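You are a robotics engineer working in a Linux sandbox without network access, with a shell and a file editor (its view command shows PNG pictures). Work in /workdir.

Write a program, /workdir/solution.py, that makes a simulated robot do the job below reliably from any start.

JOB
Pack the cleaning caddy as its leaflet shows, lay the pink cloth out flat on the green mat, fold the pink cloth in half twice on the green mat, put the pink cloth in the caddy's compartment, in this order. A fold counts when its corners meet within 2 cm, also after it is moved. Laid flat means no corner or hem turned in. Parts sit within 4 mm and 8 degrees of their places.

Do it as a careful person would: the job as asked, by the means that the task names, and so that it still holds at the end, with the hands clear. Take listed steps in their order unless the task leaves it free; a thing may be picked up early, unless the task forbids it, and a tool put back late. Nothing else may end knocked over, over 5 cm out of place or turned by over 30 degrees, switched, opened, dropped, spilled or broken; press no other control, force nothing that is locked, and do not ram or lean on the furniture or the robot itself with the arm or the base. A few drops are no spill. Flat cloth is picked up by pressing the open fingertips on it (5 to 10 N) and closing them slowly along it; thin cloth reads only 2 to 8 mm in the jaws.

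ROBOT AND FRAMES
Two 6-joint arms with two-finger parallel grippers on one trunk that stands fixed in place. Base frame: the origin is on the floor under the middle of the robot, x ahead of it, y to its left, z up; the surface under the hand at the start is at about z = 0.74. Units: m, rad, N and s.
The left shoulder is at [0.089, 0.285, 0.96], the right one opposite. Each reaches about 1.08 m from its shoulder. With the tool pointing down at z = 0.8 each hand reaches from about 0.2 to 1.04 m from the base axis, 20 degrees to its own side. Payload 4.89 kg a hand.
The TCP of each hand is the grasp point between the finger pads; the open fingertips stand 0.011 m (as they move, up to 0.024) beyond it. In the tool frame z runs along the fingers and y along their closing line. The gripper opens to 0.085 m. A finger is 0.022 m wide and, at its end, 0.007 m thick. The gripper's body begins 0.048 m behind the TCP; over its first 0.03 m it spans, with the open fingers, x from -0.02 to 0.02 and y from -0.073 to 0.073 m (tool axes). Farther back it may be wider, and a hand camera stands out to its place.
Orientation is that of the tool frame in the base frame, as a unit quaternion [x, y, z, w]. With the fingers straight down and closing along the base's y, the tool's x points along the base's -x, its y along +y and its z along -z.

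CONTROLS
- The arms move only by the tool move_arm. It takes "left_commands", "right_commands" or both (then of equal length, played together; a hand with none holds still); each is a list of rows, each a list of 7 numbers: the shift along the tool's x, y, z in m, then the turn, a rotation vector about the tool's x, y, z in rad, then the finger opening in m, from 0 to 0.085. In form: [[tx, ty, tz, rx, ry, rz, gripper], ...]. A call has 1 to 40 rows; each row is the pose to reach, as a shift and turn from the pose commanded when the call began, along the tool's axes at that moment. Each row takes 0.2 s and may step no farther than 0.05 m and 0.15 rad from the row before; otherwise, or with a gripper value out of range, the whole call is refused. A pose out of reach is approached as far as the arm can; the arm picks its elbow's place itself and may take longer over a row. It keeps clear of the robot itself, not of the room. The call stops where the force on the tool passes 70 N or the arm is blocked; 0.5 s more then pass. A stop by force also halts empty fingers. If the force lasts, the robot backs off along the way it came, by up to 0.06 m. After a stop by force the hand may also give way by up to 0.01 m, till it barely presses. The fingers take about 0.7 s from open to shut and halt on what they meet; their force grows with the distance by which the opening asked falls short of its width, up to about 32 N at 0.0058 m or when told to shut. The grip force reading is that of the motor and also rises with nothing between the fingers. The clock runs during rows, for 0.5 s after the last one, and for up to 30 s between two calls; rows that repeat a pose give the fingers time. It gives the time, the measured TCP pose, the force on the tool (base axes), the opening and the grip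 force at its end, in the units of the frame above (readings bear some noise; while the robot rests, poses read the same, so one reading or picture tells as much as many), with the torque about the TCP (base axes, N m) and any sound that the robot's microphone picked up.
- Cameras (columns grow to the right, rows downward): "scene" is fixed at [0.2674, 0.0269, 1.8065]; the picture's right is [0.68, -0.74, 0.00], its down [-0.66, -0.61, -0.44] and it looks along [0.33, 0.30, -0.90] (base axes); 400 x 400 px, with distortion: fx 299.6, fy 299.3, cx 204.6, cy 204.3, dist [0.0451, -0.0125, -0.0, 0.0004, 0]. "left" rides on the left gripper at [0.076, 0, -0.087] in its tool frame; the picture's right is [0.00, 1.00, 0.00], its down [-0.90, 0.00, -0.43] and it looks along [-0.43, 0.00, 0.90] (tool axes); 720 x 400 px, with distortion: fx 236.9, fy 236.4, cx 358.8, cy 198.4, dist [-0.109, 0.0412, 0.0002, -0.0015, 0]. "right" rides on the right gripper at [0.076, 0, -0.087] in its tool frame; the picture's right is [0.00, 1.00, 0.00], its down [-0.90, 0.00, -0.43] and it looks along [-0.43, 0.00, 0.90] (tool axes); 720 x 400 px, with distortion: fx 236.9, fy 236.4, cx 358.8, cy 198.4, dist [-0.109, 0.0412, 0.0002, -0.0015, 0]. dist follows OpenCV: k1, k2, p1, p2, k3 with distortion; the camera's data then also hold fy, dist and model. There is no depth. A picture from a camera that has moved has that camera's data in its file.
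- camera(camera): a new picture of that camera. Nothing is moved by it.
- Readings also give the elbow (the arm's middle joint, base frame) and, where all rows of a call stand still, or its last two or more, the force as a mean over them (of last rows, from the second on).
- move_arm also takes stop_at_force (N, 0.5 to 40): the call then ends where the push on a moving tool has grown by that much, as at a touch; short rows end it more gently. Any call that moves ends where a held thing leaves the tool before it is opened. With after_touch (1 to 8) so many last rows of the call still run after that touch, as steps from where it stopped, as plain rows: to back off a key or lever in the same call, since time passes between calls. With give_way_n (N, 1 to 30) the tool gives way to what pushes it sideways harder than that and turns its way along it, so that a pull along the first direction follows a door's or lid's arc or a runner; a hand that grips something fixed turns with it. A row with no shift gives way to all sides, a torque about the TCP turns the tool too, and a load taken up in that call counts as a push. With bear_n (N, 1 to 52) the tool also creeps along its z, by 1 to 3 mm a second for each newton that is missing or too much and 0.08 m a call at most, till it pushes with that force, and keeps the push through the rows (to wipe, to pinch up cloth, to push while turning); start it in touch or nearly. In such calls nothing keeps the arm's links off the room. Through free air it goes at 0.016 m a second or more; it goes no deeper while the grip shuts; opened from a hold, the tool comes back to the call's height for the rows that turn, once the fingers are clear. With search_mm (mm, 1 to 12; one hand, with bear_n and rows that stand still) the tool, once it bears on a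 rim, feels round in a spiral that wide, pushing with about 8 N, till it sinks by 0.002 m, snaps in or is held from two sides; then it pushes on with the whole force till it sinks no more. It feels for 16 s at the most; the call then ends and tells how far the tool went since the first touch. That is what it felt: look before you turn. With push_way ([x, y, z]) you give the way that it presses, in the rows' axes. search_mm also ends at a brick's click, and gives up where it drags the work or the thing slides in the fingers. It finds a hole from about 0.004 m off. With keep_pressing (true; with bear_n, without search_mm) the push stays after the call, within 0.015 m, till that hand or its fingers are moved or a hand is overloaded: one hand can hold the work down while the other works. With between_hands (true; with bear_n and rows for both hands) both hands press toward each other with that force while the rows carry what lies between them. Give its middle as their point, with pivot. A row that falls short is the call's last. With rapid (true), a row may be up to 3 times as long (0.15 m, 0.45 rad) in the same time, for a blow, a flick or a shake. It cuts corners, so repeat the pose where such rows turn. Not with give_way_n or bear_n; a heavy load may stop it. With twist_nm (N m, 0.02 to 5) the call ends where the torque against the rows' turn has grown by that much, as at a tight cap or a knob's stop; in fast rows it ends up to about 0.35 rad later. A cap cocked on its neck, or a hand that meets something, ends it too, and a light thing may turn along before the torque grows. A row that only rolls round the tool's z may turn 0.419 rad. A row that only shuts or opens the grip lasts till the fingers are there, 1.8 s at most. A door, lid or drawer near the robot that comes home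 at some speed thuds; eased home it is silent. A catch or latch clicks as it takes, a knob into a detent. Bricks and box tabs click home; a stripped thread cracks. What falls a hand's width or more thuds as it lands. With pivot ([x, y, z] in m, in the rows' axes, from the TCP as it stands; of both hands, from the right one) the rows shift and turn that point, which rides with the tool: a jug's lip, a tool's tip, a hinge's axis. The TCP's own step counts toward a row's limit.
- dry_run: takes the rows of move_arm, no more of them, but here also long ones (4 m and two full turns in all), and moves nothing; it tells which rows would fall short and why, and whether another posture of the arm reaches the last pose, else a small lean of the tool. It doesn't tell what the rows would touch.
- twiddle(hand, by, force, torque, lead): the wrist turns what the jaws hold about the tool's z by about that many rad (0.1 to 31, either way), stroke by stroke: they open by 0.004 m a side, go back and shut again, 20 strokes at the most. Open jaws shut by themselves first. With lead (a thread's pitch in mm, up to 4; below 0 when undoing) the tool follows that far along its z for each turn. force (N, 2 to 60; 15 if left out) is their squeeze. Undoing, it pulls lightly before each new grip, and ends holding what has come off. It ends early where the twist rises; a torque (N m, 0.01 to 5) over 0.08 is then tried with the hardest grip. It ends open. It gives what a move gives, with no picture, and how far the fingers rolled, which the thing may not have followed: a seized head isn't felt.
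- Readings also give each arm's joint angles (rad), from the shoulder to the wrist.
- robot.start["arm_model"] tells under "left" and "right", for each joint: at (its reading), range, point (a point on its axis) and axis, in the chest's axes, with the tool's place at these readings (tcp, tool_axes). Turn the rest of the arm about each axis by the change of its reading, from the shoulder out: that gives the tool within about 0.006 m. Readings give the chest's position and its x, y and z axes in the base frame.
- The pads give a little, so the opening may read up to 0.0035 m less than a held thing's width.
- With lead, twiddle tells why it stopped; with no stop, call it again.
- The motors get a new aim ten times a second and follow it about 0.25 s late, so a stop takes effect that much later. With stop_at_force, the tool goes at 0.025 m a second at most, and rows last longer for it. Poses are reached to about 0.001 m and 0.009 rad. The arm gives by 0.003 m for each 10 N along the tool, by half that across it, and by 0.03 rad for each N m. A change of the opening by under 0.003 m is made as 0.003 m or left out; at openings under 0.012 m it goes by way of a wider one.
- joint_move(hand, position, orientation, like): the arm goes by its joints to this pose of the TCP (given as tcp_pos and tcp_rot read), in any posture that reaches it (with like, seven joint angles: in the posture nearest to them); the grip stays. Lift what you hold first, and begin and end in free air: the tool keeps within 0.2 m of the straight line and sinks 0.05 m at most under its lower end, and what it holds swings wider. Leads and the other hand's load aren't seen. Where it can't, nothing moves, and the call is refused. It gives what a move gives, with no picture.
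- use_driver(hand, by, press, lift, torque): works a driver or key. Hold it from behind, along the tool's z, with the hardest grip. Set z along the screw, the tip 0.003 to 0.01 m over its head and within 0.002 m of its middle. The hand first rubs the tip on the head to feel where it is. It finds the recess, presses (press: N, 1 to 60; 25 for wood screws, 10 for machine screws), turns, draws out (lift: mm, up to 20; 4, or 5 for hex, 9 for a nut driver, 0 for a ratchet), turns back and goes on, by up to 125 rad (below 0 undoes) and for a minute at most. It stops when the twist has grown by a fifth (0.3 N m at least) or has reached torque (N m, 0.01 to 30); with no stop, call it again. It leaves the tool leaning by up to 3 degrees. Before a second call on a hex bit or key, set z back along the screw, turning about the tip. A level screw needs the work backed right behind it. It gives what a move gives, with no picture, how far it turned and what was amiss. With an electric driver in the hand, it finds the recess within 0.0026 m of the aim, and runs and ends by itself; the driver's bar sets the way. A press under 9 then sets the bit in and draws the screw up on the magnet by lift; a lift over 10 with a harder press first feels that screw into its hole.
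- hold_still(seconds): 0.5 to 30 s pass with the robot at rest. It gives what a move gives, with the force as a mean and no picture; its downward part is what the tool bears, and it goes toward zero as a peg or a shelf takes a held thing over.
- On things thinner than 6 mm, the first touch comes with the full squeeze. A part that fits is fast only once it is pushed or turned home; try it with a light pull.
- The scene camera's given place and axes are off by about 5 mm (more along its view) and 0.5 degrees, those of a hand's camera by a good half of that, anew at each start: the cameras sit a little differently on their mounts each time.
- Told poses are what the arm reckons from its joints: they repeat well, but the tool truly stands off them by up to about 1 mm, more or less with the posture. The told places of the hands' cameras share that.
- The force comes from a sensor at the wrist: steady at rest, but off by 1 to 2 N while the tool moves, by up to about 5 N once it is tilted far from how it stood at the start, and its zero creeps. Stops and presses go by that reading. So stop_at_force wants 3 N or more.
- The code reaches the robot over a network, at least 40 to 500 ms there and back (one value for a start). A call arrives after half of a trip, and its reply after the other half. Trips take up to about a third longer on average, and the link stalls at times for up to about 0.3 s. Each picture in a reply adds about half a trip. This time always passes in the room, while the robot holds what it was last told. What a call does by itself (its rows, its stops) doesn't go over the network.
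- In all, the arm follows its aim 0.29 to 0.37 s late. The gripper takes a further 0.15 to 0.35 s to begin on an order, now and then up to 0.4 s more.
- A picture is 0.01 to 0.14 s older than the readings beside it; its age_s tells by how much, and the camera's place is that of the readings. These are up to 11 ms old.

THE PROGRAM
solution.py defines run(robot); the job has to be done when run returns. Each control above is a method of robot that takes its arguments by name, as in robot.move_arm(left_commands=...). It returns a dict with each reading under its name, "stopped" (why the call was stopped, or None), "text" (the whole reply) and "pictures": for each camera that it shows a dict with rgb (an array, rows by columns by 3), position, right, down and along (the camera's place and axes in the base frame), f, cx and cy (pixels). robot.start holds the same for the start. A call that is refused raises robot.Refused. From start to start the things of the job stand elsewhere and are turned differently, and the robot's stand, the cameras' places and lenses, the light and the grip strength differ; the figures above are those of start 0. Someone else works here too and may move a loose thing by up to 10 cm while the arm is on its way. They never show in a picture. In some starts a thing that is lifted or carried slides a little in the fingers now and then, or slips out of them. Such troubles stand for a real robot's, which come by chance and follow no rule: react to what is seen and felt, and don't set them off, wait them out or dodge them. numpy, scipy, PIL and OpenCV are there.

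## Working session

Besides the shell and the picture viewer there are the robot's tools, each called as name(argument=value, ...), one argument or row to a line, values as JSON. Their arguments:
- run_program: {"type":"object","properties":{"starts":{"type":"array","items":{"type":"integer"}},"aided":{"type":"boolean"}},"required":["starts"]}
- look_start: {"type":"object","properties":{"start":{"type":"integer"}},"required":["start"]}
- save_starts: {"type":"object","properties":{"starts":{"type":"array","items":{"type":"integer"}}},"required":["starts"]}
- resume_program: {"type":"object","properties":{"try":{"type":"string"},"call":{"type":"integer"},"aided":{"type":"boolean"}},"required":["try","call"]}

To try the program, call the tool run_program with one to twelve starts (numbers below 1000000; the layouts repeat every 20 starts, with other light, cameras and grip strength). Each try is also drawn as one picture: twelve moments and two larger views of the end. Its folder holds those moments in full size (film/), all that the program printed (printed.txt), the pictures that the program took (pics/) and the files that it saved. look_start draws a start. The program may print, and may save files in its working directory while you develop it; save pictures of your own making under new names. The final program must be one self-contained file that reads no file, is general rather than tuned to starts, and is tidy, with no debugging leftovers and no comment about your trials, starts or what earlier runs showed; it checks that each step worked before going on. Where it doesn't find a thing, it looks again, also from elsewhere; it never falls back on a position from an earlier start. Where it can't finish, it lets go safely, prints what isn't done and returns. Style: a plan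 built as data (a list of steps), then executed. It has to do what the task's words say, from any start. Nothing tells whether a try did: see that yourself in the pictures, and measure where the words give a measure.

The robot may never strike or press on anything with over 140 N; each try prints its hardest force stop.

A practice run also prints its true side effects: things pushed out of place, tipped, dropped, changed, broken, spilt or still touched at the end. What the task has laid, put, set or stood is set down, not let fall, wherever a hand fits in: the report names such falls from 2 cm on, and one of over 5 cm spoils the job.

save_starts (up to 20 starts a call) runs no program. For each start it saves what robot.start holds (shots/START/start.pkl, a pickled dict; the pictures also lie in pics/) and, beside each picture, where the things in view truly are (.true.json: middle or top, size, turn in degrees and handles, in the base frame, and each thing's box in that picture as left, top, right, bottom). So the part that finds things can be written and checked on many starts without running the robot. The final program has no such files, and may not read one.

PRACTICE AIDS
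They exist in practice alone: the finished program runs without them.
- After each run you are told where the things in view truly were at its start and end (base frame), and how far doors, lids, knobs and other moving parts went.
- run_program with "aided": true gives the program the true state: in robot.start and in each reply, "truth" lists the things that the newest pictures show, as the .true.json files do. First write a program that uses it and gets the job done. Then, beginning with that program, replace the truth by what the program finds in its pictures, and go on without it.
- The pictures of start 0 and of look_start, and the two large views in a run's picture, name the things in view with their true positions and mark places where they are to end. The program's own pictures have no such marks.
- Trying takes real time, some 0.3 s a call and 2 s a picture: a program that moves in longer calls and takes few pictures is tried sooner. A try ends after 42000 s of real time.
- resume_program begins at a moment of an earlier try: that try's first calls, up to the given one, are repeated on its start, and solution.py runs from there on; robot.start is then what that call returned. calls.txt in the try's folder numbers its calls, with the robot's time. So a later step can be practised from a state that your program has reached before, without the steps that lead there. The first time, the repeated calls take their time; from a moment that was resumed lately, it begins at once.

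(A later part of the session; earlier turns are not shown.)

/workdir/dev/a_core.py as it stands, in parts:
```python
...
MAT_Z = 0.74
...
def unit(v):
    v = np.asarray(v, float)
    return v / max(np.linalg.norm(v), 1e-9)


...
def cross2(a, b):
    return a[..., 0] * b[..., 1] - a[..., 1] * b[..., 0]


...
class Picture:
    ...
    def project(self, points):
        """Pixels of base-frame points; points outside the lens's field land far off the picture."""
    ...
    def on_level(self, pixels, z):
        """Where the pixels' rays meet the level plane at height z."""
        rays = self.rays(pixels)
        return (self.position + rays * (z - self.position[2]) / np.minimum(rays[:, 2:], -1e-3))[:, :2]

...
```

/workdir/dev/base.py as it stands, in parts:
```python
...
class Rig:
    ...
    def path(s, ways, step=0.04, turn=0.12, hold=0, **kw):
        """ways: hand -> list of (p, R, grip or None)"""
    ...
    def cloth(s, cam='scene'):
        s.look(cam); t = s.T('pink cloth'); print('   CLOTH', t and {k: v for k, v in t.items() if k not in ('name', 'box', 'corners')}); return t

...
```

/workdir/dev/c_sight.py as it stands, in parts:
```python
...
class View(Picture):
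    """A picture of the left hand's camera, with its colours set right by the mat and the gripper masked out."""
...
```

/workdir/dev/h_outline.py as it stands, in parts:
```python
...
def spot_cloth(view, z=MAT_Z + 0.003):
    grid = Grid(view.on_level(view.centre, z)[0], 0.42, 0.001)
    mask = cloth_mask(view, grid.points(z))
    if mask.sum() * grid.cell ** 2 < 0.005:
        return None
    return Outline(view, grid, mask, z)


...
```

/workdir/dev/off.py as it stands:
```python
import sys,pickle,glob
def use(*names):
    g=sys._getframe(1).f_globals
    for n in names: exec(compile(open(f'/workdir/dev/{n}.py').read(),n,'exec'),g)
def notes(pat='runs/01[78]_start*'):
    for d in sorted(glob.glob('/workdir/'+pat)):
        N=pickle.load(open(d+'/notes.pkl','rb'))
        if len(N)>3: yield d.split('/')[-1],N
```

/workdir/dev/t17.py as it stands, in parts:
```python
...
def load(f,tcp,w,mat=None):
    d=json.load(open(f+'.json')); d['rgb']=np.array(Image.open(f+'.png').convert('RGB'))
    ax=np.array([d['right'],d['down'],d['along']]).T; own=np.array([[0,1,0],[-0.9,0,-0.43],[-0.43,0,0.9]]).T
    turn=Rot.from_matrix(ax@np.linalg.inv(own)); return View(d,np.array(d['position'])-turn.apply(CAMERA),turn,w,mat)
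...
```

View /workdir/my/a.png

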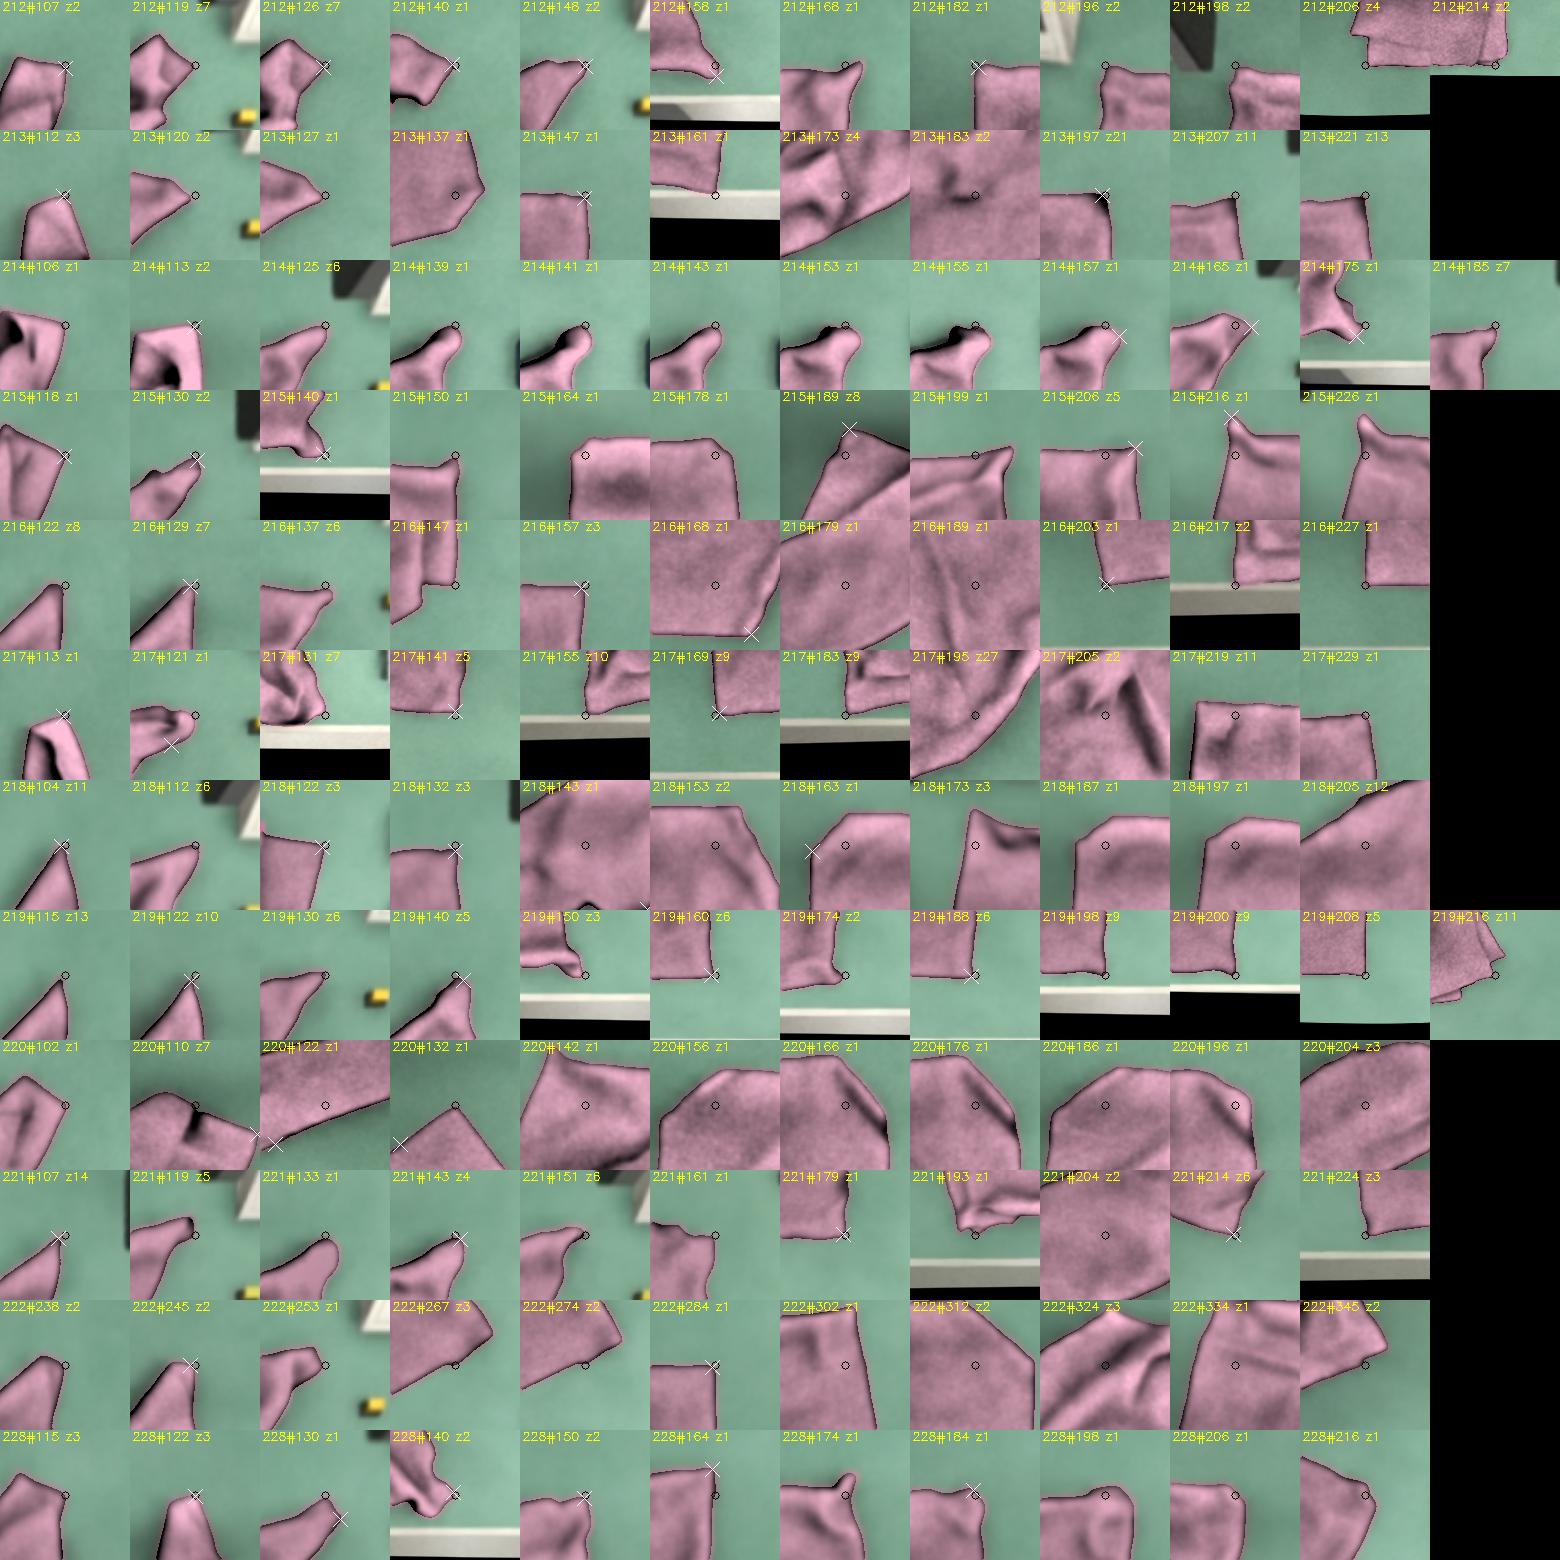

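```bash
cd /workdir; for s in 220 218 214; do echo == $s; grep -E 'HANG|MOVE|seen|SLIP|slipped' runs/022_start$s/log.txt | sed -E 's/TRUE seen ([0-9]+) (.*\]\]).* open/seen \1 \2 o/' | cut -c1-170 | tail -32; done
```

```text
== 220
   MOVE pick_and_trail
   HANG l [320, 167, 94, 282] drop [317, 163, 89, 278]
   seen 3 [[0.667, 0.024, 0.741], [0.602, 0.26, 0.741], [0.509, 0.257, 0.741], [0.693, 0.086, 0.747]] o 0.38
   MOVE spread
   HANG l [333, 260, 40, 202] drop [332, 249, 36, 199]
   seen 4 [[0.656, 0.018, 0.741], [0.671, 0.078, 0.761], [0.528, 0.264, 0.742], [0.568, 0.183, 0.741]] o 0.3
   MOVE spread
   HANG l [272, 186, 75, 202] r [29, 170, 226, 214] drop [11, 114, 63, 166]
   seen 5 [[0.511, -0.135, 0.741], [0.568, 0.003, 0.741], [0.554, 0.148, 0.742], [0.652, 0.041, 0.741]] o 0.38
   MOVE spread
   HANG l [266, 313, 204, 58] r [28, 192, 335, 232] drop [-3, 192, 203, 52]
   seen 6 [[0.815, -0.115, 0.741], [0.559, -0.057, 0.741], [0.611, 0.23, 0.756], [0.763, 0.122, 0.741]] o 0.73
   MOVE spread
   HANG l [367, 265, 26, 230] r [252, 27, 264, 327] drop [250, 15, -11, 229]
   seen 7 [[0.739, -0.149, 0.746], [0.458, -0.106, 0.741], [0.478, 0.175, 0.751], [0.717, 0.096, 0.741]] o 0.9
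   MOVE spread
   HANG l [245, 26, 249, 327] r [17, 248, 365, 233] drop [1, 21, 245, 233]
   seen 8 [[0.476, -0.1, 0.749], [0.494, 0.174, 0.741], [0.738, 0.195, 0.743], [0.72, -0.054, 0.741]] o 0.83
   MOVE spread
   HANG l [245, 28, 243, 315] r [31, 237, 356, 214] drop [-15, 21, 240, 215]
   seen 9 [[0.471, -0.099, 0.752], [0.481, 0.168, 0.741], [0.72, 0.209, 0.743], [0.71, -0.041, 0.741]] o 0.77
   MOVE spread
   HANG l [360, 233, 30, 219] r [237, 27, 245, 308] drop [229, 13, -18, 219]
   seen 10 [[0.718, -0.164, 0.748], [0.465, -0.107, 0.741], [0.474, 0.164, 0.749], [0.711, 0.082, 0.741]] o 0.82
   MOVE spread
   HANG l [233, 24, 252, 307] r [29, 231, 361, 214] drop [-4, 16, 247, 216]
   seen 11 [[0.472, -0.097, 0.754], [0.482, 0.166, 0.741], [0.747, 0.21, 0.749], [0.726, -0.066, 0.741]] o 0.85
   MOVE pick_and_trail
   HANG l [351, 220, 30, 217] drop [347, 220, -1, 214]
   seen 12 [[0.679, -0.072, 0.743], [0.622, 0.101, 0.743], [0.489, 0.296, 0.747], [0.664, 0.117, 0.743]] o 0.41
   MOVE spread
   HANG l [294, 287, 143, 107] r [30, 219, 341, 225] drop [-16, 205, 137, 84]
== 218
   HANG l [253, 353, 202, 25] drop [249, 341, 202, -8]
   seen 3 [[0.599, 0.067, 0.741], [0.567, 0.179, 0.741], [0.626, 0.096, 0.753], [0.742, -0.112, 0.746]] o 0.46
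   MOVE spread
   HANG l [208, 30, 257, 287] r [233, 252, 133, 121] drop [182, 27, 133, 119]
   seen 4 [[0.594, 0.133, 0.746], [0.412, 0.22, 0.741], [0.504, -0.044, 0.741], [0.505, -0.112, 0.743]] o 0.58
   MOVE spread
   HANG l [24, 238, 355, 246] r [251, 354, 266, 25] drop [4, 234, 263, -12]
   seen 5 [[0.749, 0.216, 0.742], [0.476, 0.204, 0.75], [0.467, -0.081, 0.741], [0.758, -0.061, 0.743]] o 0.93
   MOVE spread
TROUBLE the cloth has slipped from the fingers
   HANG r [368, 237, 24, 247] drop [364, 236, 0, 242]
   seen 6 [[0.497, 0.214, 0.75], [0.516, 0.045, 0.751], [0.744, -0.11, 0.744], [0.584, 0.088, 0.741]] o 0.47
   MOVE spread
   HANG l [247, 19, 233, 321] r [346, 239, 17, 229] drop [244, 8, 0, 227]
   seen 7 [[0.663, 0.238, 0.741], [0.386, 0.227, 0.753], [0.369, -0.037, 0.748], [0.626, 0.016, 0.742]] o 0.9
   MOVE spread
   HANG l [27, 242, 364, 242] r [270, 15, 251, 358] drop [0, 6, 246, 241]
   seen 8 [[0.378, 0.226, 0.741], [0.394, -0.037, 0.741], [0.645, -0.088, 0.744], [0.63, 0.177, 0.741]] o 0.89
   MOVE spread
   HANG l [239, 346, 268, 23] r [372, 245, 22, 259] drop [237, 243, -3, 23]
   seen 9 [[0.507, 0.271, 0.742], [0.473, -0.013, 0.751], [0.754, -0.06, 0.744], [0.72, 0.221, 0.743]] o 0.86
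   MOVE spread
   HANG l [23, 247, 374, 214] r [276, 37, 243, 325] drop [-4, 35, 243, 213]
   seen 10 [[0.371, 0.223, 0.741], [0.423, -0.044, 0.741], [0.64, -0.094, 0.744], [0.629, 0.176, 0.741]] o 0.87
   MOVE spread
   HANG l [26, 251, 363, 212] r [260, 41, 221, 305] drop [0, 31, 214, 211]
   seen 11 [[0.376, 0.22, 0.746], [0.393, -0.038, 0.741], [0.606, -0.117, 0.743], [0.625, 0.153, 0.741]] o 0.84
   MOVE pick_and_trail
   HANG l [372, 240, 25, 234] drop [367, 237, -4, 228]
   seen 12 [[0.515, 0.228, 0.751], [0.518, 0.05, 0.749], [0.742, -0.111, 0.745], [0.628, 0.083, 0.752]] o 0.45
   MOVE spread
   HANG l [238, 20, 244, 293] r [327, 248, 16, 208] drop [232, 15, -3, 203]
== 214
   HANG l [237, 360, 234, 34] drop [237, 344, 222, -23]
   seen 4 [[0.559, 0.13, 0.754], [0.573, 0.291, 0.742], [0.595, 0.076, 0.741], [0.739, -0.058, 0.746]] o 0.48
   MOVE spread
   HANG l [185, 24, 232, 322] r [78, 237, 76, 181] drop [60, 9, 76, 175]
   seen 5 [[0.43, 0.068, 0.741], [0.375, 0.257, 0.742], [0.449, 0.029, 0.741], [0.553, -0.069, 0.741]] o 0.42
   seen 6 [[0.43, 0.068, 0.741], [0.375, 0.257, 0.742], [0.449, 0.029, 0.741], [0.553, -0.069, 0.741]] o 0.42
   seen 7 [[0.43, 0.068, 0.741], [0.375, 0.257, 0.742], [0.449, 0.029, 0.741], [0.553, -0.069, 0.741]] o 0.42
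   MOVE spread
   HANG l [184, 21, 233, 285] r [89, 243, 86, 151] drop [65, 10, 84, 151]
   seen 8 [[0.44, 0.077, 0.741], [0.379, 0.248, 0.741], [0.458, 0.038, 0.741], [0.531, -0.055, 0.741]] o 0.38
   seen 9 [[0.44, 0.077, 0.741], [0.379, 0.248, 0.741], [0.458, 0.038, 0.741], [0.531, -0.055, 0.741]] o 0.38
   seen 10 [[0.44, 0.077, 0.741], [0.379, 0.248, 0.741], [0.458, 0.038, 0.741], [0.531, -0.055, 0.741]] o 0.38
   MOVE pick_and_trail
   HANG l [226, 349, 225, 11] drop [226, 335, 223, 11]
   seen 11 [[0.537, 0.13, 0.744], [0.531, 0.277, 0.742], [0.561, 0.119, 0.749], [0.719, -0.043, 0.741]] o 0.51
   MOVE spread
   HANG l [67, 166, 303, 261] r [240, 303, 230, 19] drop [64, 166, 225, 0]
   seen 12 [[0.441, 0.25, 0.741], [0.544, 0.263, 0.741], [0.653, 0.063, 0.741], [0.393, -0.006, 0.741]] o 0.74
   MOVE spread
   HANG l [307, 242, 30, 240] r [229, 328, 245, 23] drop [228, 242, -13, 0]
   seen 13 [[0.504, -0.014, 0.741], [0.439, 0.246, 0.741], [0.724, 0.268, 0.754], [0.728, 0.0, 0.747]] o 0.78
   MOVE spread
   HANG l [354, 261, 14, 226] r [256, 26, 256, 333] drop [257, -11, -4, 226]
   seen 14 [[0.648, -0.02, 0.745], [0.367, -0.016, 0.741], [0.371, 0.254, 0.742], [0.601, 0.237, 0.741]] o 0.91
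   MOVE spread
   HANG l [254, 33, 247, 330] r [23, 265, 360, 244] drop [-4, 0, 245, 243]
   seen 15 [[0.373, -0.006, 0.749], [0.354, 0.274, 0.741], [0.638, 0.301, 0.745], [0.62, 0.042, 0.741]] o 0.93
   MOVE spread
   HANG l [365, 253, 23, 238] r [237, 27, 257, 322] drop [232, -12, -1, 237]
   seen 16 [[0.647, 0.018, 0.741], [0.371, -0.015, 0.741], [0.368, 0.268, 0.747], [0.62, 0.224, 0.741]] o 0.86
   MOVE spread
   HANG l [32, 235, 348, 207] r [266, 29, 247, 320] drop [30, 13, 248, 207]
```

```bash
cd /workdir; cat > dev/t22.py <<'EOF'
import sys,os; sys.path.insert(0,'/workdir/dev')
from off import *
use('a_core','b_room','c_sight','d_items','h_outline')
for d in sys.argv[1:]:
    try: R=pickle.load(open(d+'/cloth.pkl','rb'))
    except: continue
    out=[]
    for r in R:
        t=r.get('truth')
        if not t or t['lies_open']<0.74: continue
        c=np.array(t['own_corners']); face=np.sign(cross2(c[2,:2]-c[0,:2],c[3,:2]-c[1,:2]))
        v=View(r['pic'],r['tcp'],Rot.from_quat(r['quat']),r['width']); o=spot_cloth(v)
        if not o or not o.whole: continue
        q=np.array([v.on_level(v.project(p),MAT_Z+0.003)[0] for p in c]); u=np.array([unit(p-o.middle) for p in q])
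        hid=[max(0,((o.line-q[k])@u[k]).max()) for k in range(4)]
        out.append('#%d%s '%(r['n'],'+' if face>0 else '-')+','.join('%d%s'%(1000*hid[k],'^%d'%(1000*(c[k,2]-.74)) if c[k,2]>0.7445 else '') for k in range(4)))
    print(d[-3:],' | '.join(out))
EOF
python3 dev/t22.py runs/019_start1* runs/020* runs/021_start2* runs/022_start2*
```

```text
104 
200 
201 
202 
203 
204 #229+ 11,34,3,12 | #242+ 0,39,0,9 | #255+ 0^11,4^20,0,10 | #274+ 0^7,18^19,0,9 | #289+ 0^7,23,2,0
205 
206 
207 
208 
209 
210 
211 #194+ 23,0,0^13,12
212 #168+ 0^10,0,79,11 | #182+ 0^6,19,0^6,0 | #196+ 0^6,0,0^10,0 | #198+ 0^6,0,0^10,0
213 #137- 0,3,38,24 | #147- 0,5,30,0 | #161- 0,0,22,0 | #197+ 0^6,0,0^8,0^21 | #207+ 0^9,0^6,0^7,0^11 | #221+ 0^8,0,0^6,0^13
214 #175- 59,42,0,0 | #185- 13,0,0^14,0^7 | #195- 0^5,0,3,31 | #209- 0^9,0,0^5,23 | #219- 16,0,0^7,24
215 #140- 38,16,0,0 | #150- 36,0,0^11,0 | #164- 0^5,0,0^12,10 | #178- 0^14,0,0^6,10 | #199- 0^13,49,0^13,22 | #206- 0^13,59,0^10,21^5 | #216- 0^15,10,0^9,28 | #226- 0^17,0,0^12,30
216 #157+ 14,20,0,0 | #203+ 0,0^8,0^5,0 | #217+ 0,0^15,0^6,0 | #227+ 0,0^12,0^5,0
217 #141- 0,0,0^21,0^5 | #155- 0,0,0^21,0^10 | #169- 0^12,0,0^17,0^9 | #183- 0^9,0,0^10,0^9 | #219+ 0^5,0,0,29^11 | #229+ 0,0^13,0^8,0
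218 #132+ 0,6^10,0,0 | #153+ 0,1^13,0^8,44 | #163+ 0,17,0,21 | #173+ 0,2^11,0,24 | #187+ 0,29,0,22 | #197+ 0^6,30,0,22
219 #150+ 0^12,0^9,25,0 | #160+ 0^11,20,0,0^6 | #174+ 0^8,0^13,0,0 | #188+ 0,0^14,0,0^6 | #198+ 0,0^13,0^9,0^9 | #200+ 0,0^13,0^9,0^9
220 #156- 0^6,0,0^11,26 | #166- 0^9,0,0,31 | #176- 0^12,0,0,28 | #186- 0^8,0,0^9,28 | #196- 0^14,0,0^9,15
221 #161+ 0^7,0^7,26^6,0 | #179+ 0,0,0,0 | #193+ 0,0,0,4 | #224+ 0,63,0^6,0
222 #284+ 0,0^11,0^9,0 | #302+ 0^10,0^13,0^5,36 | #312+ 0^9,0,0^8,47 | #334+ 0^14,0,5,46
228 #150+ 0,0^29,31,0 | #164+ 0,0^25,22^8,11 | #174+ 0,0^23,0^23,20 | #184+ 0,0^14,0,2 | #198+ 0,0^14,2,15
```

```bash
cd /workdir; ls runs/022_start220 runs/022_start220/film | head -40; grep -h "slipped" runs/0{17,18,19,20,21,22}*/log.txt | sort | uniq -c; grep -h 'flat?' runs/022_start219/log.txt runs/022_start212/log.txt runs/022_start216/log.txt | tail -22 | cut -c1-80; python3 - <<'EOF'
import pickle
R=pickle.load(open('/workdir/runs/022_start219/cloth.pkl','rb'))
for r in R[-5:]: print(r['n'],r['truth'])
EOF
sed -n 1,30p dev/e5.py; python3 -c "
import cv2,glob,numpy as np
f=sorted(glob.glob('/workdir/runs/022_start220/film/*'))
ims=[cv2.imread(x) for x in (f[6],f[9])]; print(ims[0].shape); cv2.imwrite('/workdir/my/a.png',np.hstack(ims))"
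```

```text
runs/022_start220:
calls.txt
cloth.pkl
film
film.png
log.txt
pics
printed.txt
snap_01.jpg
snap_02.jpg
snap_03.jpg
snap_04.jpg
snap_05.jpg
snap_06.jpg
snap_07.jpg
snap_08.jpg
snap_09.jpg
snap_10.jpg
snap_11.jpg
snap_12.jpg
solution.py

runs/022_start220/film:
00_0s.png
01_27s.png
02_54s.png
03_78s.png
04_104s.png
05_131s.png
06_177s.png
07_223s.png
08_283s.png
09_355s.png
10_453s.png
11_541s.png
     26 TROUBLE the cloth has slipped from the fingers
      1 TROUBLE the grease pot has slipped from the fingers
      1 TROUBLE the solder tube has slipped from the fingers
   flat? sides [0.298 0.273 0.275 0.285] stray 0.008 area 0.923
   flat? sides [0.285 0.287 0.295 0.289] stray 0.004 area 0.965
   flat? sides [0.15  0.25  0.096 0.177] stray 0.041 area 0.221
   flat? sides [0.09  0.212 0.254 0.388] stray 0.102 area 0.316
   flat? sides [0.203 0.109 0.221 0.479] stray 0.089 area 0.311
   flat? sides [0.166 0.22  0.359 0.107] stray 0.039 area 0.382
   flat? sides [0.262 0.348 0.244 0.272] stray 0.114 area 0.502
   flat? sides [0.155 0.302 0.265 0.28 ] stray 0.025 area 0.678
   flat? sides [0.287 0.207 0.287 0.25 ] stray 0.015 area 0.750
   flat? sides [0.288 0.28  0.26  0.296] stray 0.006 area 0.909
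   flat? sides [0.294 0.29  0.285 0.281] stray 0.005 area 0.957
   flat? sides [0.174 0.244 0.075 0.181] stray 0.030 area 0.237
   flat? sides [0.068 0.163 0.23  0.188] stray 0.015 area 0.248
   flat? sides [0.229 0.349 0.146 0.294] stray 0.093 area 0.527
   flat? sides [0.287 0.237 0.132 0.279] stray 0.026 area 0.571
   flat? sides [0.287 0.236 0.284 0.266] stray 0.005 area 0.828
   flat? sides [0.215 0.257 0.129 0.349] stray 0.028 area 0.533
   flat? sides [0.196 0.174 0.177 0.446] stray 0.044 area 0.435
   flat? sides [0.164 0.269 0.263 0.298] stray 0.023 area 0.676
   flat? sides [0.277 0.271 0.27  0.294] stray 0.017 area 0.885
   flat? sides [0.281 0.279 0.263 0.297] stray 0.008 area 0.903
   flat? sides [0.273 0.295 0.261 0.281] stray 0.026 area 0.895
198 {'name': 'pink cloth', 'centre': [0.568, -0.025, 0.742], 'corners': [[0.418, -0.162, 0.749], [0.708, -0.177, 0.742], [0.714, 0.111, 0.753], [0.427, 0.122, 0.749]], 'top_z': 0.753, 'own_corners': [[0.708, -0.177, 0.742], [0.714, 0.111, 0.753], [0.427, 0.122, 0.749], [0.418, -0.162, 0.749]], 'lies_open': 0.96}
200 {'name': 'pink cloth', 'centre': [0.568, -0.025, 0.742], 'corners': [[0.418, -0.162, 0.749], [0.708, -0.177, 0.742], [0.714, 0.111, 0.753], [0.427, 0.122, 0.749]], 'top_z': 0.753, 'own_corners': [[0.708, -0.177, 0.742], [0.714, 0.111, 0.753], [0.427, 0.122, 0.749], [0.418, -0.162, 0.749]], 'lies_open': 0.96}
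208 {'name': 'pink cloth', 'centre': [0.572, -0.018, 0.742], 'corners': [[0.496, -0.162, 0.745], [0.641, -0.167, 0.753], [0.652, 0.121, 0.741], [0.509, 0.132, 0.751]], 'top_z': 0.753, 'own_corners': [[0.5, -0.165, 0.741], [0.51, 0.13, 0.741], [0.509, 0.132, 0.751], [0.496, -0.162, 0.745]], 'lies_open': 0.51}
216 {'name': 'pink cloth', 'centre': [0.593, -0.006, 0.747], 'corners': [[0.508, 0.059, 0.747], [0.57, -0.11, 0.746], [0.689, -0.05, 0.761], [0.638, 0.087, 0.753]], 'top_z': 0.764, 'own_corners': [[0.57, -0.11, 0.746], [0.554, -0.076, 0.749], [0.527, -0.067, 0.742], [0.551, -0.096, 0.751]], 'lies_open': 0.28}
227 {'name': 'pink cloth', 'centre': [0.647, 0.334, 0.752], 'corners': [[0.565, 0.261, 0.756], [0.723, 0.268, 0.749], [0.719, 0.41, 0.766], [0.571, 0.401, 0.76]], 'top_z': 0.768, 'own_corners': [[0.739, 0.284, 0.75], [0.721, 0.283, 0.752], [0.689, 0.252, 0.748], [0.723, 0.268, 0.749]], 'lies_open': 0.28}
from collections import namedtuple
Item = namedtuple('Item', 'name radius height grips well')
ITEMS = [Item('alcohol bottle', 0.017, 0.098, (0.058,), (0.066, 0.130)), Item('contact cleaner can', 0.019, 0.104, (0.07, 0.085), (0.066, 0.072)),
         Item('swab tube', 0.016, 0.09, (0.065, 0.08), (0, 0.130)), Item('flux pen', 0.0085, 0.118, (0.075, 0.1), (0, 0.072)),
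         Item('grease pot', 0.022, 0.05, (0.055,), (-0.066, 0.130)), Item('solder tube', 0.0115, 0.086, (0.065, 0.08), (-0.066, 0.072))]
YAWS = np.radians(np.arange(-150, 151, 10))
def choose_grasp(rig, room, item, foot, seat):
    opening = 2 * item.radius + 0.014
    best = None
    for grip in item.grips:
        for pitch in (0, -0.2, -0.35, -0.5, -0.65, -0.8, 0.2, 0.35, 0.5):
            turns = Rot.concatenate([down(yaw, pitch) for yaw in YAWS])
            hold = grip * UP - turns.apply(UP) * (tip_reach(2 * item.radius) - 0.02)
            gaps = []
            for base, width in ((foot, opening), (seat, 2 * item.radius + 0.008)):
                low = room_for(rig, room, 'left', base + hold, turns, width, skip=[item.name])
                high = room_for(rig, room, 'left', base + hold + 0.14 * UP, turns, width)
                gaps.append(np.minimum(np.minimum(low, high), 0.012))
            score = np.minimum(gaps[0][:, None], gaps[1]) + 0.3 * (gaps[0][:, None] + gaps[1]) - 0.0006 * np.abs(YAWS[:, None] - YAWS) - 0.003 * abs(pitch) - 0.0001 * np.abs(YAWS)
            i, j = np.unravel_index(np.argmax(score), score.shape)
            if best is None or score[i, j] > best[0]:
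                best = (score[i, j], grip, pitch, YAWS[i], YAWS[j], gaps[0][i], gaps[1][j], hold[i], hold[j])
    log(item.name, 'grip %.3f pitch %.2f yaws %.2f %.2f gaps %.4f %.4f' % best[1:7])
    return best[1:]
NOTES = []
def shoot(rig, tag):
    pic = rig.robot.camera(camera='left')
    NOTES.append((tag, pic['pictures']['left'], dict(rig.robot.truth), rig.position('left'), rig.turn('left').as_quat(), rig.width('left')))
    pickle.dump(NOTES, open('notes.pkl', 'wb'))
def run(robot):
(400, 640, 3)
```

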